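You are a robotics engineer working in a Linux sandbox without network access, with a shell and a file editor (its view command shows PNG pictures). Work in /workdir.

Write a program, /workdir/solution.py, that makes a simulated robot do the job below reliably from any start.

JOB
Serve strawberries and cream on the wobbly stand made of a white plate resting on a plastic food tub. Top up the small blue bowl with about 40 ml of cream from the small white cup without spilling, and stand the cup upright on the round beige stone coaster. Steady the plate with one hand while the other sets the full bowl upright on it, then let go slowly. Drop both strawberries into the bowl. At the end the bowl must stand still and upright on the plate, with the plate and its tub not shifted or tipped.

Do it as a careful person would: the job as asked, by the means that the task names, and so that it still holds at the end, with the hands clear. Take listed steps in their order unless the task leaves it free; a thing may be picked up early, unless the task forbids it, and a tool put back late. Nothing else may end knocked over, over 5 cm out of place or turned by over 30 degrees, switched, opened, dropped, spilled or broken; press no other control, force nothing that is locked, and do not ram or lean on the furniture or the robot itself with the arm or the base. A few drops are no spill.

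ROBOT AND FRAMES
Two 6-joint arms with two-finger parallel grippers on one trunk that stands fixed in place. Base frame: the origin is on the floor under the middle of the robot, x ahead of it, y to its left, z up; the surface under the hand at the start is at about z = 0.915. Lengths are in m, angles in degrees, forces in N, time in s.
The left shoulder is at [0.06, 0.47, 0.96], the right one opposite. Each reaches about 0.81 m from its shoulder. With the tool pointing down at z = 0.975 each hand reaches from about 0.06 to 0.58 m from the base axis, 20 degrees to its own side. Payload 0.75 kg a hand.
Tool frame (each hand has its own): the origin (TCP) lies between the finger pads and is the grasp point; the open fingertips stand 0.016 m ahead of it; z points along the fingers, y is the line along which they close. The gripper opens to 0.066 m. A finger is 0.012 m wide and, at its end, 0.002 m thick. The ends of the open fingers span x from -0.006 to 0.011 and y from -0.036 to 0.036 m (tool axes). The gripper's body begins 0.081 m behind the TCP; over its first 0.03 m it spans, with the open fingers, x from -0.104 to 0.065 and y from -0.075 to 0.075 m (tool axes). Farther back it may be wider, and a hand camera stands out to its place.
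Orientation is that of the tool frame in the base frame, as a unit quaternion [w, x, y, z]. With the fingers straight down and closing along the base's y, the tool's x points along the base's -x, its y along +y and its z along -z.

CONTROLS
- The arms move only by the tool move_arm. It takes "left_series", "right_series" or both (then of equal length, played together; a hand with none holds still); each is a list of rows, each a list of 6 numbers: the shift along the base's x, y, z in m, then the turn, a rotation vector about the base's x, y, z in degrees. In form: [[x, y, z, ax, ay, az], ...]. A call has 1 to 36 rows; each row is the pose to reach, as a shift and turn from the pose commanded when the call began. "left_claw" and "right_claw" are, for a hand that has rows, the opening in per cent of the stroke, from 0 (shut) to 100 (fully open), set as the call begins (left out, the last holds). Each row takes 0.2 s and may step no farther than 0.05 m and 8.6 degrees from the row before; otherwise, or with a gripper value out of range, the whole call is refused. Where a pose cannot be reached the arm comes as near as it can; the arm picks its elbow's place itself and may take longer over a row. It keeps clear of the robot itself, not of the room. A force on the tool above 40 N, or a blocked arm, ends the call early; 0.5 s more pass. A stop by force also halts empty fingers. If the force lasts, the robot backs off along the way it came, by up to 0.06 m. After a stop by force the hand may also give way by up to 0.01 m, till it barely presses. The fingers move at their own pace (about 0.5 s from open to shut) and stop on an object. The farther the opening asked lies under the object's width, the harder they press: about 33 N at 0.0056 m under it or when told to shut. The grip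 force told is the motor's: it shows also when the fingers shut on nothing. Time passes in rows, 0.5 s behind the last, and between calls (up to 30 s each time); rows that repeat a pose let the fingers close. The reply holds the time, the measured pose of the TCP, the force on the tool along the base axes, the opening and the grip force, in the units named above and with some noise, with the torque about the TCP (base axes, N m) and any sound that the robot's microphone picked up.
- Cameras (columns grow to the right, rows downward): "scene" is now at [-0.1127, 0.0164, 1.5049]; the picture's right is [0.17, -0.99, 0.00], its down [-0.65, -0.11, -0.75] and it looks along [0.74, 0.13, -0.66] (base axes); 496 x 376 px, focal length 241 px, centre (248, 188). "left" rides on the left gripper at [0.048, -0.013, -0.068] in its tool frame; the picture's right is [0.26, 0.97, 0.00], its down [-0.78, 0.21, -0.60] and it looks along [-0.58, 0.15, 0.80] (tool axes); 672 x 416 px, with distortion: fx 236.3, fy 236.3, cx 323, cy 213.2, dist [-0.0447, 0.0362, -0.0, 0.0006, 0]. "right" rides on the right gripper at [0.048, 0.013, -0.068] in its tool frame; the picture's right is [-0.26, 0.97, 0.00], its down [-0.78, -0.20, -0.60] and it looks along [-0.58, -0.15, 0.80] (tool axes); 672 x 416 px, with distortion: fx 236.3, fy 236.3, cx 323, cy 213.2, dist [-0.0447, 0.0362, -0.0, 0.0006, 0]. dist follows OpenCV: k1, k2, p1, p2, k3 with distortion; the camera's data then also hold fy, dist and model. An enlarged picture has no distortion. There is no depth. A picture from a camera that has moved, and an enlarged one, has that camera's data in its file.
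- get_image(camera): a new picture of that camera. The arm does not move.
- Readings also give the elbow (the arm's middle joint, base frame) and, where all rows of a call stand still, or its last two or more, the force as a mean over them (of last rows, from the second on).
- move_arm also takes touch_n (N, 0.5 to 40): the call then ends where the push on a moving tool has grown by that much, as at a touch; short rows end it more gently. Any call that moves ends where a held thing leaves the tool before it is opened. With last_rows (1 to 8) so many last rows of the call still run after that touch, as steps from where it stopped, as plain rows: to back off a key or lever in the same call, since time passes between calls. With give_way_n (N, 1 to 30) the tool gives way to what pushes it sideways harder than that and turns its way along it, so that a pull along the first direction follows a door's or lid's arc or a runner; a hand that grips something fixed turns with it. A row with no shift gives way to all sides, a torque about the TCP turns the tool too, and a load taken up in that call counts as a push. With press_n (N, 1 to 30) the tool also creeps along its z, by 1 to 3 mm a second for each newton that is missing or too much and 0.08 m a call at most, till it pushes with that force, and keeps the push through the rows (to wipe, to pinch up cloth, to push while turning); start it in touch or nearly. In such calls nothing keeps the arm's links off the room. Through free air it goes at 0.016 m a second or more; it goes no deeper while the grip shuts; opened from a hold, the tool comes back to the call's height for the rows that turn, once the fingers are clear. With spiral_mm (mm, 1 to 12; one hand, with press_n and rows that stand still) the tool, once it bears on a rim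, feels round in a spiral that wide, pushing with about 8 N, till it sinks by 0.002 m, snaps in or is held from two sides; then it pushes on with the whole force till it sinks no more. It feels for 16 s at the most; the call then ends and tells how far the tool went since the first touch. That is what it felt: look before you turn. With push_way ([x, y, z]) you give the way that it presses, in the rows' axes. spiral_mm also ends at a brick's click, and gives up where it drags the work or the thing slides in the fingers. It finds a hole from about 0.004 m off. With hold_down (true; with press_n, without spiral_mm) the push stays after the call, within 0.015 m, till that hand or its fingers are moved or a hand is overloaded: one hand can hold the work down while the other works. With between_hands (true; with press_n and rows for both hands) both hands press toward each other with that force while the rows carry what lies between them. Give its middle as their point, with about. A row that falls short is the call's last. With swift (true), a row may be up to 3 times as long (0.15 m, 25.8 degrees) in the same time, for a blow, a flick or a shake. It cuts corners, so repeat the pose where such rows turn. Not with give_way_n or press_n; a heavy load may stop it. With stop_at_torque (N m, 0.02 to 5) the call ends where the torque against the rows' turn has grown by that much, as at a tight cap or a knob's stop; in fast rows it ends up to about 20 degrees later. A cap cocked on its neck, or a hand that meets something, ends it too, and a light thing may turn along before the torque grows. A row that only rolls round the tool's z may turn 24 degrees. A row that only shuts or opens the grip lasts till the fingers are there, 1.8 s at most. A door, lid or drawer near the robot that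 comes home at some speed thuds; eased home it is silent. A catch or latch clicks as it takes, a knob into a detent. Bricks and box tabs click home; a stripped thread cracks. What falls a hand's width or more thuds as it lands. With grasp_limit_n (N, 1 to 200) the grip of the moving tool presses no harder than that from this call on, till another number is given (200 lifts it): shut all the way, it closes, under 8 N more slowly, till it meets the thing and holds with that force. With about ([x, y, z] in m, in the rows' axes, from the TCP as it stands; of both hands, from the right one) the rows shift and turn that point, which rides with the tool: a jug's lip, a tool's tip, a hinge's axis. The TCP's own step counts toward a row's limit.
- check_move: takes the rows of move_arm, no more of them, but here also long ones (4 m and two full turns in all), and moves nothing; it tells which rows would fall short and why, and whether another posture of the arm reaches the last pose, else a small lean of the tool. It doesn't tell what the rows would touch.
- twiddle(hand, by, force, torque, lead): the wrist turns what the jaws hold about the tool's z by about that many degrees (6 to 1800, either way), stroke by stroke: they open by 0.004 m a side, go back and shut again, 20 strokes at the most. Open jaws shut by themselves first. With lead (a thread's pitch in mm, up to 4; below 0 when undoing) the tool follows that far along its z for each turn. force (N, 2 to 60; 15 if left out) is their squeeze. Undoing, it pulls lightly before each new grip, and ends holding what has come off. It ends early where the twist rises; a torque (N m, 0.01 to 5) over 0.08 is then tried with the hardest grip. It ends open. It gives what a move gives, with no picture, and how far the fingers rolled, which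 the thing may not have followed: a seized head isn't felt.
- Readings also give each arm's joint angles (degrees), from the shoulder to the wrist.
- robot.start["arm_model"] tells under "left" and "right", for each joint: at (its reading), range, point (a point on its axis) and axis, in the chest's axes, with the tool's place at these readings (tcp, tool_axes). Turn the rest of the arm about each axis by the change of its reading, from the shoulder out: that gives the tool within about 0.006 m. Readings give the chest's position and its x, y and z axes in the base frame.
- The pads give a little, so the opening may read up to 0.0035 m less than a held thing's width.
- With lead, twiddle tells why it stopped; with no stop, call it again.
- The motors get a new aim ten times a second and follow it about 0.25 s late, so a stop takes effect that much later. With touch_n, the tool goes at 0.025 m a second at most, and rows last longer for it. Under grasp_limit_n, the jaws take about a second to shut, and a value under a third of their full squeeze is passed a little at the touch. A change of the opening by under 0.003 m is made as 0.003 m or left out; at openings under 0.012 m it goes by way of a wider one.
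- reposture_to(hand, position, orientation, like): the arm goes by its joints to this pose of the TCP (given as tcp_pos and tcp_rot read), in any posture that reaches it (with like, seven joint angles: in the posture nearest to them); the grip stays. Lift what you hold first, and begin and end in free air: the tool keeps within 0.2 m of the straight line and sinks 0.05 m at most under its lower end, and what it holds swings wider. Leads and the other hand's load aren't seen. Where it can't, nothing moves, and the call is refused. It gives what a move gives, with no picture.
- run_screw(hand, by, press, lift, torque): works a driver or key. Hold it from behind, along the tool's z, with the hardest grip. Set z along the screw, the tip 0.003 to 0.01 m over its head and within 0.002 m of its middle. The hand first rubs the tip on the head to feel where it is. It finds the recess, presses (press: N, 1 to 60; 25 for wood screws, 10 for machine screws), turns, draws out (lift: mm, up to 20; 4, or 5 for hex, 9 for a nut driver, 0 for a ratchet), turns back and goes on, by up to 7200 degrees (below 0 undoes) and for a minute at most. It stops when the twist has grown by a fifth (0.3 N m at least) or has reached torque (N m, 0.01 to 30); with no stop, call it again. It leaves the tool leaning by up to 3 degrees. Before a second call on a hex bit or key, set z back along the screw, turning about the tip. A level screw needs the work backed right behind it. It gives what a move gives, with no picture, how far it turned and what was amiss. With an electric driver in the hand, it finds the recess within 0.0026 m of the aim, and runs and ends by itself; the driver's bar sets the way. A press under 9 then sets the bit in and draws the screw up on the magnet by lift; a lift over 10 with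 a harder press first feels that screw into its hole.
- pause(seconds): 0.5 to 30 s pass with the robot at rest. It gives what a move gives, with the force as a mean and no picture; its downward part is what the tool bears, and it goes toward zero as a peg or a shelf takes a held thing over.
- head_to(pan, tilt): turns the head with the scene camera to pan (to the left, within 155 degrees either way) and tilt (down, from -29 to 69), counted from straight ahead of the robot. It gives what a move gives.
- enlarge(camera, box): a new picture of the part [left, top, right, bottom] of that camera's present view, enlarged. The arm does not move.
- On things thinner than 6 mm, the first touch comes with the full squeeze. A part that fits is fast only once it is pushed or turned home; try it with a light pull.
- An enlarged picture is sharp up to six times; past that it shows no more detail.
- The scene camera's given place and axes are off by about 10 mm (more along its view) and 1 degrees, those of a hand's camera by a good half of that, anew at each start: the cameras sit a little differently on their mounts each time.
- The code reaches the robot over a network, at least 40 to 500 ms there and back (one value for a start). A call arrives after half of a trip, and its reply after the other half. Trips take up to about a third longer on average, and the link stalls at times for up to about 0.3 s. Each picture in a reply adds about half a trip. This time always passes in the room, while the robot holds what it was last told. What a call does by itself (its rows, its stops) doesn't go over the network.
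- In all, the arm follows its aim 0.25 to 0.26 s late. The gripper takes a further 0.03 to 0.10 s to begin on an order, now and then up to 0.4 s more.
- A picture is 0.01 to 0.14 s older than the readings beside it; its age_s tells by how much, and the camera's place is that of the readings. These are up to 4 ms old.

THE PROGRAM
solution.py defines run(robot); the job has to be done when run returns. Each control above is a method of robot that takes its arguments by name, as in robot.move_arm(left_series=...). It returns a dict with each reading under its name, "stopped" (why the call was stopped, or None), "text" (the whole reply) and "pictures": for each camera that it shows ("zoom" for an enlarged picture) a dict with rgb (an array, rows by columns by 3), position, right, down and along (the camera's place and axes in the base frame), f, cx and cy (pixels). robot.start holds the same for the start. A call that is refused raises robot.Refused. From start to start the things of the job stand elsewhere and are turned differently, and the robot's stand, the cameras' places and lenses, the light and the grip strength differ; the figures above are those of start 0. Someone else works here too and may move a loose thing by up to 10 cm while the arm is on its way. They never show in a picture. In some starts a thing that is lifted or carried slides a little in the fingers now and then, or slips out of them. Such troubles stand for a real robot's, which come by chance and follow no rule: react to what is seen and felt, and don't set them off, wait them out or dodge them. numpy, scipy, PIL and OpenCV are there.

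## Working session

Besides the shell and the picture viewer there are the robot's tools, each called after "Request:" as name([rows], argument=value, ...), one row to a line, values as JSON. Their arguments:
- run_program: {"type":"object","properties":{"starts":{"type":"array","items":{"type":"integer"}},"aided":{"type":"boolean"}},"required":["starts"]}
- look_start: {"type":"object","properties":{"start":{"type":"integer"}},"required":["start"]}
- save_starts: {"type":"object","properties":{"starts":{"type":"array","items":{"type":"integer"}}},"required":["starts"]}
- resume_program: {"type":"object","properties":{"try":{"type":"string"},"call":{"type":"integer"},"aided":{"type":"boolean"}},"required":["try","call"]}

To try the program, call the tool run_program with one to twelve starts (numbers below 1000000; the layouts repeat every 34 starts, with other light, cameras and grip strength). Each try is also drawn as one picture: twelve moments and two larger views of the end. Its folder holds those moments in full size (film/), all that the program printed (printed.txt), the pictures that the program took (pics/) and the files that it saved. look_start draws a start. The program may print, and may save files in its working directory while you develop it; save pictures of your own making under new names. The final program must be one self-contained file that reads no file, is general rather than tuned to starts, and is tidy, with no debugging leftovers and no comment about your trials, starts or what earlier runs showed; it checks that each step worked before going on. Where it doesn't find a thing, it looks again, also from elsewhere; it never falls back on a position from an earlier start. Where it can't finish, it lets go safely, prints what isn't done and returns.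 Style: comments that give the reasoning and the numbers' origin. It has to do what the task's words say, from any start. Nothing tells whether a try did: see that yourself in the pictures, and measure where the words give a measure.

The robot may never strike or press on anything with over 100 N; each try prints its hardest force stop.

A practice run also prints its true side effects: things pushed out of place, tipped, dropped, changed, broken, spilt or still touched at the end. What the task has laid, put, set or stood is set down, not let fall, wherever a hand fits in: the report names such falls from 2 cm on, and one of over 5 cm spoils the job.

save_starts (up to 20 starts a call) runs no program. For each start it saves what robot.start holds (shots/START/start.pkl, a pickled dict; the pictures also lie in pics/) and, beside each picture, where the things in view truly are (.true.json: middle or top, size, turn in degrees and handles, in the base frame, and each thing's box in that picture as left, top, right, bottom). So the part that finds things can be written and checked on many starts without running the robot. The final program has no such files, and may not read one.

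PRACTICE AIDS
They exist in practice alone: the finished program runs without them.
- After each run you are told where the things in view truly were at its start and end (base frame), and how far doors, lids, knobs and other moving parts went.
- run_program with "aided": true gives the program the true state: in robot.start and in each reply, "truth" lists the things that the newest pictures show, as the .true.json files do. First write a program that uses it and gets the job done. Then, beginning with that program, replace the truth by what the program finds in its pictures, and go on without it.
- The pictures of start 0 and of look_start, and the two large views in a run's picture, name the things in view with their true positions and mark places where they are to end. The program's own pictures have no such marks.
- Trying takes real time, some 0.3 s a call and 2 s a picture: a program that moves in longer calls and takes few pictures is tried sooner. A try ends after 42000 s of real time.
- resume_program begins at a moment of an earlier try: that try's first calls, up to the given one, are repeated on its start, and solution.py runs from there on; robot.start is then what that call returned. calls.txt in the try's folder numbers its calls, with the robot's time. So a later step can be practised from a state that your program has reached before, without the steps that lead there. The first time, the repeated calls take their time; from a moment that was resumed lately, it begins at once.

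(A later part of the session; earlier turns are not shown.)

```bash
cd /workdir && cat dev/p2_vision.py
```

```text
# ------------------------------------------------------------------ vision

# Colour measures, as weights on the logarithms of red, green and blue. Their
# steps across an edge do not depend on exposure or colour cast.
LIGHT = (0.33, 0.34, 0.33)
DARK = (-0.2, -0.2, -0.2)
WHITE = (-0.4, 0, 1)
COOL = (-1, 0, 1)
TEAL = (-1, 0.5, 0.5)
RED = (0.6, -0.3, -0.3)
BEIGE = (-0.6, 2.4, -1.4)
ANY = (0, 0, 0)  # stands for a change of any kind, where the background is unknown


class View:
    """An undistorted picture and the place of its camera."""

    def __init__(self, picture):
        self.rgb = picture["rgb"]
        self.logs = np.log(cv2.GaussianBlur(self.rgb.astype(np.float32), (0, 0), 0.8) + 12)
        self.eye = np.array(picture["position"], float)
        self.axes = Rotation.from_matrix([picture[k] for k in ("right", "down", "along")]).as_matrix()
        self.focal = picture["f"]
        self.centre = np.array([picture["cx"], picture["cy"]]) - 0.5
        self.size = np.array(self.rgb.shape[1::-1])
        self.covered = np.zeros(self.rgb.shape[:2], np.uint8)  # where the robot is in the way

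    def placed(self, eye, axes):
        view = copy.copy(self)
        view.eye, view.axes = eye, axes
        return view

    def moved(self, change, pivot):
        """The camera shifted by change[:3] and turned by change[3:] about the pivot."""
        rot = spin(change[3:])
        return self.placed(pivot + change[:3] + rot @ (self.eye - pivot), self.axes @ rot.T)

    def depth(self, points):
        return (points - self.eye) @ self.axes[Z]

    def project(self, points):
        local = (points - self.eye) @ self.axes.T
        return local[..., :2] / np.maximum(local[..., 2:], 1e-3) * self.focal + self.centre

    def shows(self, pixels):
        inside = np.all((pixels > 2) & (pixels < self.size - 3), -1)
        return inside & (sample(self.covered, pixels) == 0)

    def cover(self, points, border):
        """Mark the hull of these points, and a border round it, as hidden."""
        points = points[self.depth(points) > 0.005]
        if len(points) > 2:
            hull = cv2.convexHull(np.clip(self.project(points), -2e4, 2e4).astype(np.int32))
            width = 2 * border * self.focal / np.median(self.depth(points))
            cv2.fillConvexPoly(self.covered, hull, 1)
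            cv2.polylines(self.covered, [hull], True, 1, int(np.clip(width, 1, 100)))

    def cover_balls(self, centres, radii):
        depths = self.depth(centres)
        for pixel, depth, radius in zip(self.project(centres), depths, radii):
            if depth > 0.1:
                cv2.circle(self.covered, tuple(int(v) for v in pixel), int(radius * self.focal / depth), 1, -1)


def sample(image, pixels):
    """The image's values at any array of pixel places."""
    places = np.clip(pixels, -1, 1e4).astype(np.float32).reshape(len(pixels), -1, 2)
    values = cv2.remap(image, places, None, cv2.INTER_LINEAR, borderMode=cv2.BORDER_REPLICATE)
    return values.reshape(pixels.shape[:-1] + image.shape[2:])


# An edge is (colour measure, points, tangents, outward directions); the
# measure is higher on its inner side. A model is a function that gives the
# edges which show from an eye's place.

def segment(colour, start, end, outward, count):
    start, end = np.array(start, float), np.array(end, float)
    return (colour, np.linspace(start, end, count), np.tile(end - start, (count, 1)), np.tile(outward, (count, 1)))


def arc(colour, radius, height, angles, inward=False):
    out = heading(angles)
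    return colour, out * radius + UP * height, heading(angles + np.pi / 2), -out if inward else out


ROUGH = 0.00025  # how far a true outline strays from its model, unless a shape says more


class Round:
    """An upright round thing, given by (radius, height) pairs from its foot up."""

    def __init__(self, name, profile, colour, rim=None, rough=ROUGH):
        self.name, self.profile, self.colour, self.rough = name, np.array(profile), colour, rough
        self.rim = rim  # inner radius of a rim that shows as a light ring
        self.radius = self.profile[:, 0].max()
        self.top_radius, self.height = profile[-1]
        self.size = np.hypot(self.radius, self.height / 2)

    def edges(self, eye, spacing=None):
        """The outline: it runs where faces toward the eye meet faces away from it."""
        count = int(2 * np.pi * self.radius / spacing) if spacing else 96
        angles = bearing(eye) + 2 * np.pi * np.arange(count) / count
        facing = np.full(count, eye[Z] < 0)
        edges = []
        for (r0, z0), (r1, z1) in zip(self.profile[:-1], self.profile[1:]):
            flare = (r1 - r0) / (z1 - z0)
            limit = (r0 + flare * (eye[Z] - z0)) / max(apart(eye, 0), 1e-6)
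            below, facing = facing, np.cos(angles - bearing(eye)) > limit
            if abs(limit) < 1:
                steps = max(1, int((z1 - z0) * count / (2 * np.pi * self.radius)))
                ends = [np.array([r0, 0, z0]) + np.array([r1 - r0, 0, z1 - z0]) * f
                        for f in (0.45 / steps, 1 - 0.5 / steps)]
                for rot in turn(Z, bearing(eye) + np.array([-1, 1]) * np.arccos(limit)):
                    edges.append(segment(self.colour, rot @ ends[0], rot @ ends[1], rot @ [1, 0, -flare], steps))
            edges.append(self.crease(r0, z0, angles[facing != below], eye))
        from_above = eye[Z] > self.height
        if self.rim and eye[Z] > self.height + 0.15 * apart(eye, 0):
            edges.append(arc(LIGHT, self.top_radius, self.height, angles))
            edges.append(arc(LIGHT, self.rim, self.height, angles, inward=True))
        else:
            edges.append(self.crease(self.top_radius, self.height, angles[facing != from_above], eye))
        return edges

    def crease(self, radius, height, angles, eye):
        colour, points, tangents, _ = arc(self.colour, radius, height, angles)
        return colour, points, tangents, points - UP * self.height / 2

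    def at(self, foot, rot=np.eye(3)):
        return lambda eye: [(colour, foot + points @ rot.T, tangents @ rot.T, outward @ rot.T)
                            for colour, points, tangents, outward in self.edges((eye - foot) @ rot)]

    def surface(self, foot, rot=np.eye(3)):
        rings = [arc(None, r, z, np.arange(24) * np.pi / 12)[1] for r, z in self.profile]
        return foot + np.concatenate(rings) @ rot.T


# The things' shapes, measured by fitting these outlines to close pictures.
CUP = Round("cup", [(0.022, 0), (0.030, 0.020), (0.028, 0.050)], COOL, rim=0.0248)
BOWL = Round("bowl", [(0.0357, 0), (0.0437, 0.060)], TEAL, rough=0.00035)
COASTER = Round("coaster", [(0.049, 0.006), (0.049, 0.007)], BEIGE, rough=0.0004)
PLATE = Round("plate", [(0.092, 0.0165), (0.092, 0.0195)], WHITE, rough=0.00035)
BERRY = Round("strawberry", [(0.010, 0), (0.0162, 0.006), (0.0155, 0.017), (0.0035, 0.036)], RED, rough=0.0009)
# One that has slipped from the fingers may lie any way round, so it counts as a rough ball.
FALLEN_BERRY = Round("strawberry", [(0.007, 0), (0.0155, 0.008), (0.0155, 0.020), (0.007, 0.029)], RED, rough=0.0017)
TUB_HEIGHT = 0.063  # with its lid; the plate's foot is this far above the counter
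TUB_RADIUS = 0.082  # to the lid's corners
PLATE_FLOOR = 0.0065  # above the plate's foot
FLANGE_SLOPE = rad(11)
BOWL_FLARE = np.arctan2(BOWL.top_radius - BOWL.profile[0, 0], BOWL.height)
BOWL_WALL = 0.002
# The vessels' hollows, as (radius, height) pairs.
BOWL_INSIDE = BOWL.profile - [BOWL_WALL, 0]
CUP_INSIDE = np.array([(0.020, 0.003), (0.0268, 0.020), (CUP.rim, CUP.height)])


def inner_radius(inside, height):
    return np.interp(height, inside[:, 1], inside[:, 0])


def volume(inside, low, high):
    return np.pi * np.mean(inner_radius(inside, np.linspace(low, high, 50)) ** 2) * (high - low)


def television_edges(corner):
    """Left and lower edge of the screen; corner is on the counter below them."""
    return lambda eye: [
        segment(DARK, corner + [0.012, 0, 0.07], corner + [0.012, 0, 0.2], [0, 1, 0], 25),
        segment(DARK, corner + [-0.012, -0.004, 0.04], corner + [-0.012, -0.2, 0.04], -UP, 25)]


def television_blocks(corner, leeway):
    """Screen, power button, the bulge on its back and its left foot, measured in pictures."""
    return [block(corner, [-0.014, -0.58, 0.04], [0.014, 0.003, 0.362], 0.028 + leeway),
            block(corner, [-0.008, 0, 0.08], [0.008, 0.012, 0.1], 0.028 + leeway),
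            block(corner, [-0.047, -0.50, 0.055], [0, -0.08, 0.228], 0.028 + leeway),
            block(corner, [-0.097, -0.04, 0], [0.097, -0.008, 0.016], 0.015 + leeway),
            block(corner, [-0.055, -0.05, 0], [0.055, -0.02, 0.045], 0.015 + leeway)]


def finger_corners(sign, opening):
    """Corners of a finger's end, and the directions of its long edges."""
    y = sign * opening / 2
    return (np.array([0.0083, y, TIP]), np.array([-0.0014, y, TIP]),
            np.array([0.214, sign * 0.42, -1]), np.array([-0.34, sign * 0.09, -1]))


def finger_edges(opening):
    edges = []
    for sign in (-1, 1):
        near, far, outer, inner = finger_corners(sign, opening)
        back = near + [0, sign * 0.002, 0]
        edges += [segment(DARK, back + 0.002 * outer, back + 0.014 * outer, [1, 0.3 * sign, 0.5], 10),
                  segment(DARK, 0.85 * near + 0.15 * far, 0.15 * near + 0.85 * far, [0, -sign, 0], 8),
                  segment(DARK, far + 0.002 * inner, far + 0.014 * inner, [0, -sign, 0], 10)]
    return lambda eye: edges


def finger_hull(sign, opening):
    near, far, outer, inner = finger_corners(sign, opening)
    inner_face = [1, 0, 1]
    return np.array([near, far, near + [0, sign * 0.002, 0], near + 0.05 * outer, far + 0.07 * inner,
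                     near + 0.05 * outer * inner_face, far + 0.07 * inner * inner_face])


def trace(view, model):
    """The model's points that show: colours, places, pixels and outward normals."""
    edges = model(view.eye)
    colours = np.concatenate([np.tile(edge[0], (len(edge[1]), 1)) for edge in edges])
    points, tangents, outward = (np.concatenate([edge[k] for edge in edges]) for k in (1, 2, 3))
    pixels = view.project(points)
    along = view.project(points + 1e-4 * tangents) - pixels
    normals = along[:, ::-1] * [1, -1] / (np.linalg.norm(along, axis=1, keepdims=True) + 1e-12)
    normals *= np.sign(np.sum(normals * (view.project(points + 1e-4 * outward) - pixels), 1))[:, None]
    ahead = view.depth(points) > 0.02
    return colours[ahead], points[ahead], pixels[ahead], normals[ahead]


def step(colours, inner, outer):
    """How far each point's own colour measure falls from inner to outer; points run along the first axis."""
    fall = inner - outer
    return np.where(colours.any(1)[:, None], np.einsum("pc,pkc->pk", colours, fall),
                    np.sqrt(np.mean(fall ** 2, -1)))


def match_outline(view, colours, pixels, normals, reach, gap):
    """Where the outline, shifted up to reach and scaled a little, has most contrast."""
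    steps = np.arange(-int(reach / gap) - 1, int(reach / gap) + 2) * gap
    shifts = np.stack(np.meshgrid(steps, steps), -1).reshape(-1, 2)
    shifts = shifts[np.linalg.norm(shifts, axis=1) <= reach + gap / 2]
    some = slice(None, None, 1 + len(pixels) // 110)
    middle = pixels.mean(0)
    best = (-np.inf, pixels)
    for scale in 1.035 ** np.array([0, -1, 1, -2, 2, -3, 3, -4, 4]):
        scaled = middle + (pixels - middle) * scale
        spots, across = scaled[some, None] + shifts, gap * normals[some, None]
        inner, outer, beyond = (sample(view.logs, spots + k * across) for k in (-1, 1, 2))
        # The step must last beyond the edge: a thin line is no outline.
        contrast = np.minimum(step(colours[some], inner, outer), step(colours[some], inner, beyond))
        score = (np.clip(contrast, -0.1, 0.2) * view.shows(spots)).mean(0)
        if score.max() > best[0]:
            best = (score.max(), scaled + shifts[score.argmax()])
    return best[1]


def nearest_edges(view, colours, pixels, normals, reach, per_mm):
    """Distance along each normal to a falling edge, and its height; that is 0 where there is none."""
    line = int(3 + 1.6 * per_mm)  # half the width, in samples, of the painted line on the plate's rim
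    offsets = np.arange(-int(2 * reach) - 3 - 2 * line, int(2 * reach) + 4 + 2 * line) / 2
    spots = pixels[:, None] + normals[:, None] * offsets[:, None]
    along = normals[:, None, ::-1] * [1, -1]
    profile = sum(sample(view.logs, spots + k * along) for k in (-1, 0, 1)) / 3
    on_plate = np.all(colours == WHITE)
    if on_plate:
        profile = ndimage.grey_closing(profile, (1, 2 * line + 1, 1))
    profile = profile[:, 2 * line:-2 * line]
    fall = step(colours, profile[:, :-4], profile[:, 4:])
    before, here, after = fall[:, :-2], fall[:, 1:-1], fall[:, 2:]
    offsets = offsets[2 * line + 3:-2 * line - 3]
    peaks = (here >= before) & (here > after) & (here > (0.04 if on_plate else 0.015))
    # Strength counts, but a faint edge close by beats a strong one far off.
    score = peaks * np.sqrt(np.clip(here, 0, 0.3)) * np.exp(-0.8 * (offsets / reach) ** 2)
    pick = np.arange(len(pixels)), score.argmax(1)
    a, b, c = before[pick], here[pick], after[pick]
    distance = offsets[pick[1]] + 0.25 * (a - c) / np.minimum(a - 2 * b + c, -1e-9) * peaks[pick]
    return distance, b * peaks[pick] * view.shows(pixels + normals * distance[:, None])


class Fit:
    """Fits a camera's place to a model's edges: one step of a Kalman filter.

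    view_of maps a parameter vector to a placed view; mean and cov are what was
    known of it before. The outline is sought within `search` pixels, `tries` times.
    Afterwards `support` is the share of the `seen` points that lie on an edge;
    `score` also weighs how strong these edges are.
    """

    def __init__(self, view_of, model, mean, cov, search, rough=ROUGH, tries=1):
        self.view_of, self.model, self.prior, self.prior_info = view_of, model, mean, np.linalg.inv(cov)
        self.mean, self.cov = mean, cov
        self.support = self.seen = self.score = self.score_unmoved = 0.0
        view = view_of(mean)
        _, points, pixels, _ = trace(view, model)
        if len(points) < 12:
            return
        self.seen = view.shows(pixels).mean()
        self.per_mm = 1e-3 * view.focal / np.median(view.depth(points))
        self.noise = max(0.6, 1000 * rough * self.per_mm)  # in pixels
        self.fine = 2.4 * self.noise
        gap = max(1.3 * self.per_mm, self.fine)
        self.settle(mean, 1.5 * self.fine)
        self.score_unmoved = self.score
        # A search only shifts and scales the outline; places drawn from the prior give it other shapes.
        draws = np.random.default_rng(0).multivariate_normal(mean, cov, tries - 1)
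        for start in [mean, *draws]:
            self.search(start, search, max(gap, search / 20))
            self.search(self.mean, 4 * gap, gap)
            if self.support > 0.85:
                break

    def search(self, mean, reach, gap):
        view = self.view_of(mean)
        colours, points, pixels, normals = trace(view, self.model)
        if len(points) >= 12:
            targets = match_outline(view, colours, pixels, normals, reach, gap)
            shown = view.shows(targets)
            self.settle(self.solve(mean, points[shown], targets[shown], normals[shown], 2 * gap)[0], 3 * gap)

    def settle(self, mean, first_reach):
        """Draw the outline to ever nearer edges; keep the result if it is the best so far."""
        for reach in np.geomspace(first_reach, self.fine, 6):
            view = self.view_of(mean)
            colours, points, pixels, normals = trace(view, self.model)
            if len(points) < 12:
                return
            distance, height = nearest_edges(view, colours, pixels, normals, reach, self.per_mm)
            found = height > 0
            if found.sum() < 10:
                return
            mean, cov = self.solve(mean, points[found], (pixels + normals * distance[:, None])[found],
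                                   normals[found], reach / 3)
        shown = view.shows(pixels)
        height = height * shown * (np.abs(distance) < 0.7 * self.fine)
        score = np.sqrt(np.minimum(height, 0.15)).mean()
        if score > self.score:
            self.mean, self.cov, self.score = mean, cov, score
            self.seen, self.support = shown.mean(), np.count_nonzero(height) / max(shown.sum(), 1)

    def solve(self, mean, points, targets, normals, tolerance):
        def misses(x):
            return np.sum((self.view_of(x).project(points) - targets) * normals, 1)

        for _ in range(3):
            miss = misses(mean)
            slope = np.stack([(misses(mean + 1e-6 * e) - miss) / 1e-6 for e in np.eye(len(mean))], 1)
            # Neighbouring points err alike, so only every fourth counts as news.
            weight = 0.25 / self.noise ** 2 / (1 + (miss / tolerance) ** 2)
            cov = np.linalg.inv(self.prior_info + slope.T @ (slope * weight[:, None]))
            mean = mean - cov @ (self.prior_info @ (mean - self.prior) + slope.T @ (weight * miss))
        return mean, cov

    def holds(self, support, seen=0.35):
        return self.support >= support and self.seen >= seen


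def spread(*sigmas):
    return np.diag(np.square(sigmas))


def fit_standing(view, model, search, rough=ROUGH):
    """The fit of a thing that stands upright at a known height; it gives the thing's shift."""
    return Fit(lambda x: view.placed(view.eye - x, view.axes), model, np.zeros(3), spread(0.03, 0.03, 0.002),
               search, rough)


def cream_level(view, foot, inside):
    """Height of the cream's edge on a vessel's far wall, or None where that is hidden.

    The cream is lighter than either vessel's wall. The median along the wall
    is not misled by drops that cling to it.
    """
    rim_radius, rim_height = inside[-1]
    heights = np.arange(0.005, rim_height - 0.003, 0.00025)
    angles = bearing(foot - view.eye) + rad(np.linspace(-45, 45, 31))
    wall = foot + heading(angles)[:, None] * inner_radius(inside, heights)[:, None] + UP * heights[:, None]
    at_rim = wall + (view.eye - wall) * ((rim_height - heights) / (view.eye[Z] - foot[Z] - heights))[:, None]
    pixels = view.project(wall)
    shown = view.shows(pixels) & (apart(at_rim, foot) < rim_radius - 0.001)
    light = np.ma.masked_array(sample(view.logs, pixels) @ LIGHT, ~shown)
    fall = light[:, :-8] - light[:, 8:]
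    fall = np.ma.median(fall, 0).filled(0) * (fall.count(0) >= 10)
    near = slice(max(fall.argmax() - 8, 0), fall.argmax() + 9)
    if fall.max() < 0.05 or not fall[near].all():
        return None
    return np.average(heights[4:-4][near], weights=np.maximum(fall[near] - fall.max() / 3, 0))


def band(values, low, high, soft):
    return np.clip((values - low) / soft + 0.5, 0, 1) * np.clip((high - values) / soft + 0.5, 0, 1)


def counter_grid(height, step):
    """Places on the part of the counter that the arms can reach."""
    x, y = np.meshgrid(np.arange(0.24, 0.86, step), np.arange(-0.66, 0.66, step), indexing="ij")
    return np.stack([x, y, np.full_like(x, height)], -1)


def likeness(view, thing):
    """How much each pixel looks like the thing, from 0 to 1.

    Colours are taken against the counter's own, which removes exposure and
    colour cast. The bands enclose what the things showed in varied light.
    """
    pixels = view.project(counter_grid(COUNTER, 0.02).reshape(-1, 3))
    logs = sample(view.logs, pixels)[view.shows(pixels)]
    logs = logs[logs.mean(1) > np.median(logs.mean(1)) - 0.3]
    red, green, blue = np.moveaxis(view.logs - np.median(logs, 0), -1, 0)
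    light, warm, yellow = (red + green + blue) / 3, red - blue, green - (red + blue) / 2
    if thing is PLATE:
        return band(light, 0.08, 9, 0.1) * band(warm, -9, -0.16, 0.1)
    if thing is CUP:
        return band(light, -0.45, 9, 0.2) * band(warm, -0.5, -0.12, 0.08)
    if thing is BOWL:
        return band(light, -1.3, 0, 0.2) * band(warm, -9, -0.35, 0.15) * band(yellow, 0.04, 9, 0.04)
    if thing is COASTER:
        return band(light, -0.3, 9, 0.2) * band(warm, -0.12, 0.45, 0.08) * band(yellow, 0.028, 9, 0.03)
    if thing in (BERRY, FALLEN_BERRY):
        return band(warm, 0.5, 9, 0.3) * band(light, -1.2, 9, 0.2)
    return band(light, -9, -1.1, 0.4)  # the television


def peaks(grid, score, least, separation, count):
    found = []
    score = score.copy()
    while len(found) < count and score.max() > least:
        found.append(grid.reshape(-1, 3)[score.argmax()])
        score[apart(grid, found[-1]) < separation] = -1
    return found


def candidates(view, thing, height):
    """Likely feet of the thing: its colour inside its outline, and not around it."""
    like = cv2.GaussianBlur(likeness(view, thing).astype(np.float32), (0, 0), 0.7)
    feet = counter_grid(height, 0.008)
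    eye = view.eye - feet.mean((0, 1))
    edges = thing.edges(np.array([apart(eye, 0), 0, eye[Z]]), thing.radius / 4)
    outline = np.concatenate([edge[1] for edge in (edges[:-1] if thing.rim else edges)])
    middle = UP * thing.profile[:, 1].mean()
    to_eye = flip(turn(Z, bearing(view.eye - feet)))

    def share(scale):
        pixels = view.project(feet[..., None, :] + (middle + (outline - middle) * scale) @ to_eye)
        return (sample(like, pixels) * view.shows(pixels)).mean(-1)

    border = 0.008 / thing.radius
    score = (share(1 - min(border, 0.35)) + share(0.6)) / 2 - share(1 + 1.4 * border)
    return peaks(feet, score, 0.15, 0.035, 4)


def television_corner(view):
    """The screen's lower left corner: dark right of and above it, light around it."""
    like = likeness(view, None).astype(np.float32)
    corners = counter_grid(COUNTER, 0.006)
    score = 1.0
    for _, points, _, outward in television_edges(np.zeros(3))(view.eye):
        inner, outer = (sample(like, view.project(corners[..., None, :] + (points + k * outward)[::2]))
                        for k in (-0.012, 0.012))
        score = score * np.maximum(inner - outer, 0).mean(-1)
    found = peaks(corners, score, 0.2, 0.05, 1)
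    return found[0] if found else None
```

```bash
cd /workdir && cat dev/p3_robot.py
```

```text
# ------------------------------------------------------------ arms and head

ROW = 0.2  # seconds
MOST_ROWS = 36
# Top speeds of the TCP in m/s; turns count by the way that they move the wrist.
FREE, CARRY, CLOSE, CREEP = 0.16, 0.07, 0.05, 0.015
PAD = np.array([0.0035, 0, 0.008])  # middle of the fingers' last 16 mm, in the tool frame
# The hand is some millimetres and 2 to 6 degrees from where it is read, mostly
# through the wrist; the map is off by as much as the head camera is.
FIRST_DOUBT = spread(0.015, 0.015, 0.006, *rad([1, 1, 1, 3, 3, 3]))
DRIFT = spread(0.002, 0.002, 0.002, *rad([0.4, 0.4, 0.4, 1.5, 1.5, 1.5]))  # with each long move


def play(q):
    """How far its command must lead each joint before it moves down, or up, its range.

    Measured in free air; the shoulder's depends on how far it holds the hand out.
    """
    reach = apart(forward(np.zeros(3), q)[1], 0)
    return rad([[-0.13, -0.05 - 4.4 * reach, -0.85, -0.25, -0.4, -0.15],
                [0.13, 0.65 - 1.7 * reach, 0.1, 0.2, 0.2, 0.15]])


def close_up(robot, camera, whole, model, leeway):
    """An enlarged picture that holds the model's outline with leeway around it."""
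    low, high = np.zeros(2), whole.size.astype(float)
    if model:
        _, points, pixels, _ = trace(whole, model)
        if len(points):
            border = leeway * whole.focal / np.median(whole.depth(points))
            low, high = np.clip([pixels.min(0) - border, pixels.max(0) + border], 0, whole.size)
    half = whole.size * np.clip(np.max((high - low) / whole.size), 1 / 6, 1) / 2  # sharp up to six times
    middle = np.clip((low + high) / 2, half, whole.size - half)
    box = np.clip([middle - half, middle + half], 0, whole.size)
    return View(robot.enlarge(camera=camera, box=box.ravel().tolist())["pictures"]["zoom"])


class Load:
    """A thing in the fingers, with its foot and axes in the tool frame."""

    def __init__(self, item, foot, rot, width=0.0):
        self.item, self.foot, self.rot, self.width = item, foot, rot, width

    def tool_pose(self, foot, axes):
        """The pose of the tool that gives the thing this foot and these axes."""
        rot = axes @ flip(self.rot)
        return foot - apply(rot, self.foot), rot

    def ball(self):
        shape = self.item.shape
        return np.append(self.foot + self.rot[:, Z] * shape.height / 2, shape.size)


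class Arm:
    """Moves an arm smoothly and tracks where its hand is on the map.

    `error` is the shift of the shoulder on the map, then the offsets of the six
    joints from their readings. `doubt` is its covariance: moves widen it, and
    looks at a mapped thing narrow it.
    """

    def __init__(self, robot, side):
        self.robot, self.side, self.base = robot, side, SHOULDER[side]
        self.error, self.doubt = np.zeros(9), FIRST_DOUBT
        self.learnt = np.zeros((2, 6))  # what this arm's play differs by
        self.load = None
        self.landmark = None  # the thing that was last looked for
        self.way_out = None  # where the hand came from, while it is close to things
        self.approach_opening = STROKE  # how wide its fingers were then
        self.note(robot.start)
        self.sent = self.read
        # The camera in the tool frame: as stated, and as found by calibrate().
        view = View(robot.start["pictures"][side])
        self.stated = view.placed((view.eye - self.tcp) @ self.rot, view.axes @ self.rot)
        self.camera = None

    def note(self, reply):
        w, x, y, z = reply[f"{self.side}_tcp_rot"]
        self.read = inverse(self.base, np.array(reply[f"{self.side}_tcp_pos"]),
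                            Rotation.from_quat([x, y, z, w]).as_matrix())
        self.posture = reply[f"{self.side}_joint angles"]
        self.opening = reply[f"{self.side}_gripper_width"]

    def pose(self, error):
        return forward(self.base + error[..., :3], self.read + error[..., 3:])[1:]

    @property
    def shoulder(self):
        return self.base + self.error[:3]

    @property
    def joints(self):
        return self.read + self.error[3:]

    @property
    def tcp(self):
        return self.pose(self.error)[0]

    @property
    def rot(self):
        return self.pose(self.error)[1]

    def uncertainty(self, point):
        """How far off its place a mapped point may seem to lie, as seen from the hand."""
        tcp, rot = self.pose(self.error + np.linalg.cholesky(self.doubt).T)
        return np.linalg.norm(apply(flip(rot), point - tcp) - (point - self.tcp) @ self.rot)

    def hand(self, opening=None):
        """The hand's balls: as it is now, or empty with the given opening."""
        if opening is not None:
            return hand_balls(self.side, opening)
        return np.vstack([self.hand(self.opening), self.load.ball()]) if self.load else self.hand(self.opening)

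    def balls(self):
        return arm_balls(self.shoulder, self.joints, self.hand())

    def hold(self, item, azimuth):
        """Take over a mapped thing as the load; its x axis is to point to the azimuth."""
        self.load = Load(item, (item.foot - self.tcp) @ self.rot, self.rot.T @ turn(Z, azimuth), self.opening)
        self.doubt = self.doubt + DRIFT / 2
        item.foot, item.sure = None, False

    def load_pose(self):
        return self.tcp + self.rot @ self.load.foot, self.rot @ self.load.rot

    # Moving

    def at_ease(self):
        """The command in the middle of the joints' play, where they neither push nor sag."""
        return self.read + (play(self.read) + self.learnt).mean(0)

    def sync(self):
        """Command the present pose anew, since rows count from a command that no reply tells."""
        self.sent = self.at_ease()
        _, tcp, rot = forward(self.base, self.sent)
        x, y, z, w = Rotation.from_matrix(rot).as_quat()
        try:
            self.note(self.robot.reposture_to(hand=self.side, position=tcp.tolist(), orientation=[w, x, y, z],
                                              like=self.posture))
        except self.robot.Refused:
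            self.sent = self.read

    def command(self, commands, **options):
        """Send joint commands as rows, with more rows between those that are too far apart."""
        commands = np.array([self.sent, *commands])
        _, tcp, rot = forward(self.base, commands)
        steps = np.maximum(np.linalg.norm(np.diff(tcp, axis=0), axis=1) / 0.045,
                           np.linalg.norm(spin_between(rot[:-1], rot[1:]), axis=1) / rad(8))
        commands = np.concatenate([np.linspace(a, b, int(step) + 2)[1:]
                                   for a, b, step in zip(commands, commands[1:], steps)])
        for first in range(0, len(commands), MOST_ROWS):
            part = commands[first:first + MOST_ROWS]
            _, tcp, rot = forward(self.base, [self.sent, *part])
            rows = np.hstack([tcp[1:] - tcp[0], np.degrees(spin_between(rot[0], rot[1:]))])
            reply = self.robot.move_arm(**{f"{self.side}_series": rows.tolist()}, **options)
            self.sent = part[-1]
            self.note(reply)
            if reply["stopped"]:
                self.sync()
                raise Trouble(f"the {self.side} arm stopped: {reply['stopped']}")

    def send(self, joints, learn=True):
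        """Pass through these joint angles, one a row, each command leading by the joint's play."""
        before, lead, commands = self.read, self.sent - self.read, []
        for target in joints - self.error[3:]:
            limits = play(target) + self.learnt
            # The lead changes sides within the first 0.15 degrees of a reversal.
            lead = np.clip(lead + (target - before) * (limits[1] - limits[0]) / rad(0.15), *limits)
            commands.append(target + lead)
            before = target
        tcp, rot = self.tcp, self.rot
        self.command(commands + commands[-1:])
        way = np.linalg.norm(self.tcp - tcp) / 0.3 + np.linalg.norm(spin_between(rot, self.rot)) / 2
        self.doubt = self.doubt + DRIFT * way
        if learn:
            at_limit = np.isclose(limits, lead)
            surprise = np.clip(self.sent - self.read - lead, -rad(0.8), rad(0.8)) * at_limit.any(0)
            self.learnt = np.clip(self.learnt + surprise * np.where(at_limit, 0.7, 0.3), -rad(1.2), rad(1.2))
            self.learnt[1] = np.maximum(self.learnt[1], self.learnt[0] - 0.6 * np.ptp(play(self.read), axis=0))

    def follow(self, path, speed, learn=True):
        """Go along a path of joint angles, in calls that each start and end gently."""
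        fractions = np.linspace(0, 1, 41)
        _, tcp, rot = forward(self.shoulder, path(fractions))
        turned = np.linalg.norm(spin_between(rot[:-1], rot[1:]), axis=1)
        way = np.maximum(np.linalg.norm(np.diff(tcp, axis=0), axis=1), 1.5 * HAND * turned)
        way = np.concatenate([[0], np.cumsum(way + 1e-9)])
        rows = np.pi / 2 * way[-1] / speed / ROW
        calls = int(rows / (MOST_ROWS - 5)) + 1
        for k in range(calls):
            done = (k + eased(int(rows / calls) + 2)) / calls
            self.send(path(np.interp(done * way[-1], way, fractions)), learn)

    def line(self, tcp, rot, speed, learn=True):
        start_tcp, start_rot = self.tcp, self.rot
        turning = spin_between(start_rot, rot)
        self.follow(lambda t: inverse(self.shoulder, start_tcp + (tcp - start_tcp) * t[:, None],
                                      spin(turning * t[:, None]) @ start_rot), speed, learn)

    def reach(self, tcp, rot, speed, tolerance=0.002):
        """Go straight to a pose, and repeat for what friction has left undone."""
        for _ in range(4):
            if np.linalg.norm(self.tcp - tcp) < tolerance and np.linalg.norm(spin_between(self.rot, rot)) < rad(1):
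                return
            self.line(tcp, rot, speed)
        if np.linalg.norm(self.tcp - tcp) > tolerance + 0.006:
            raise Trouble(f"the {self.side} hand does not get to its place")

    def travel(self, tcp, rot, obstacles):
        """Go round the obstacles to a pose; a vessel in the hand turns only about the vertical."""
        self.way_out = None
        if not (self.load and self.load.item.shape in (CUP, BOWL)):
            path = plan(self.shoulder, self.joints, inverse(self.shoulder, tcp, rot), rad([20, 20, 20, 15, 20, 10]),
                        lambda q: q, self.hand(), obstacles)
            return self.follow(path, 1.5 * CARRY if self.load else FREE)

        def joints_of(state):
            return inverse(self.shoulder, state[..., :3], turn(Z, state[..., 3]) @ rot)

        def swung_by(angle):
            return plan(self.shoulder, np.append(self.tcp, -angle), np.append(tcp, 0), [0.05, 0.05, 0.04, 0.4],
                        joints_of, self.hand(), obstacles)

        swing = spin_between(self.rot, rot)[Z]
        try:
            path = swung_by(swing)
        except Trouble:
            path = swung_by(swing - np.copysign(2 * np.pi, swing))
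        self.reach(*forward(self.shoulder, path(np.zeros(1))[0])[1:], CLOSE, 0.01)
        self.follow(path, CARRY)

    def grip(self, width, limit=200, seconds=0.6):
        self.command([self.at_ease()] * round(seconds / ROW), grasp_limit_n=limit,
                     **{f"{self.side}_claw": float(np.clip(100 * width / STROKE, 0, 100))})

    def let_go(self, width):
        """Ease the squeeze, then open in the smallest steps that the gripper makes."""
        self.load = None
        for opening in (self.opening + 0.004, self.opening + 0.008, width):
            self.grip(opening, limit=3, seconds=0.8)

    # Seeing

    def look(self, model=None, leeway=0.0):
        """A picture placed on the map, with the fingers marked as hiding what is behind them."""
        view = close_up(self.robot, self.side, self.mounted(self.camera, self.error), model, leeway)
        # A picture tells the read pose with more digits than a reply does.
        rot = view.axes.T @ self.stated.axes
        self.read = inverse(self.base, view.eye - rot @ self.stated.eye, rot)
        view = self.mounted(view, self.error)
        for sign in (-1, 1):
            view.cover(self.tcp + finger_hull(sign, self.opening) @ self.rot.T, 0.001)
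        return view

    def mounted(self, view, error):
        """The view, with its camera put where it is if the arm has this error."""
        tcp, rot = self.pose(error)
        return view.placed(tcp + rot @ self.camera.eye, self.camera.axes @ rot.T)

    def check_load(self, leeway=0.004):
        """Make sure that the load is still held, and see whether it has slid in the fingers."""
        load, shape = self.load, self.load.item.shape
        held = self.opening > load.width - 0.007
        if held and shape in (CUP, BOWL):
            def model(eye):
                return [(ANY, *edge[1:]) for edge in shape.at(load.foot, load.rot)(eye)]

            view = self.look(shape.at(*self.load_pose()), 3 * leeway).placed(self.camera.eye, self.camera.axes)
            # Between the flat pads it slides and swivels far more easily than it moves across them.
            fit = Fit(lambda x: view.moved(x, PAD), model, np.zeros(6), spread(leeway, 0.0015, leeway, *rad([2, 5, 2])),
                      2.5 * leeway * view.focal / view.depth(load.ball()[:3]), shape.rough, tries=4)
            if fit.holds(0.8, 0.25) and fit.score > 1.15 * fit.score_unmoved:
                back = spin(-fit.mean[3:])
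                load.foot, load.rot = PAD + back @ (load.foot - PAD - fit.mean[:3]), back @ load.rot
            held = shape is CUP or fit.holds(0.5, 0.25)  # the bowl's wall is too thin to show in the opening
        if not held:
            self.load = None
            if shape is BERRY:
                load.item.shape = FALLEN_BERRY
            raise Trouble(f"the {shape.name} is not in the hand")

    def calibrate(self):
        """Find the camera's true place on the hand from the open fingertips."""
        model = finger_edges(self.opening)
        view = close_up(self.robot, self.side, self.stated, model, 0.02).placed(self.stated.eye, self.stated.axes)
        fit = Fit(lambda x: view.moved(x, view.eye), model, np.zeros(6), spread(*[0.006] * 3, *[rad(0.6)] * 3),
                  0.018 * view.focal / view.depth(np.zeros(3)), tries=8)
        if not fit.holds(0.75, 0.9):
            raise Trouble(f"the {self.side} camera does not show the fingertips clearly")
        self.camera = self.stated.moved(fit.mean, self.stated.eye)


class Head:
    """The scene camera; `error` is its shift and turn on the mount, in its own axes."""

    def __init__(self, robot, arms):
        self.robot, self.arms = robot, arms
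        self.error = np.zeros(6)
        self.angles = self.whole = None

    def turn_to(self, angles):
        if angles != self.angles:
            self.robot.head_to(pan=angles[0], tilt=angles[1])
            self.angles = angles
            self.whole = View(self.robot.get_image(camera="scene")["pictures"]["scene"])

    def corrected(self, view):
        return view.moved((self.error.reshape(2, 3) @ view.axes).ravel(), view.eye)

    def look(self, model=None, leeway=0.0):
        view = self.corrected(close_up(self.robot, "scene", self.corrected(self.whole), model, leeway))
        for arm in self.arms:
            view.cover_balls(*arm.balls())
        return view

    def sightline(self, item, leeway):
        """An obstacle in the place of the cone through which the head sees an item."""
        along = np.linspace(0.04, 0.7, 16)
        return ball_cluster(item.top + along[:, None] * (self.whole.eye - item.top),
                            (item.shape.radius + leeway) * (1 - along), 0.01)
```

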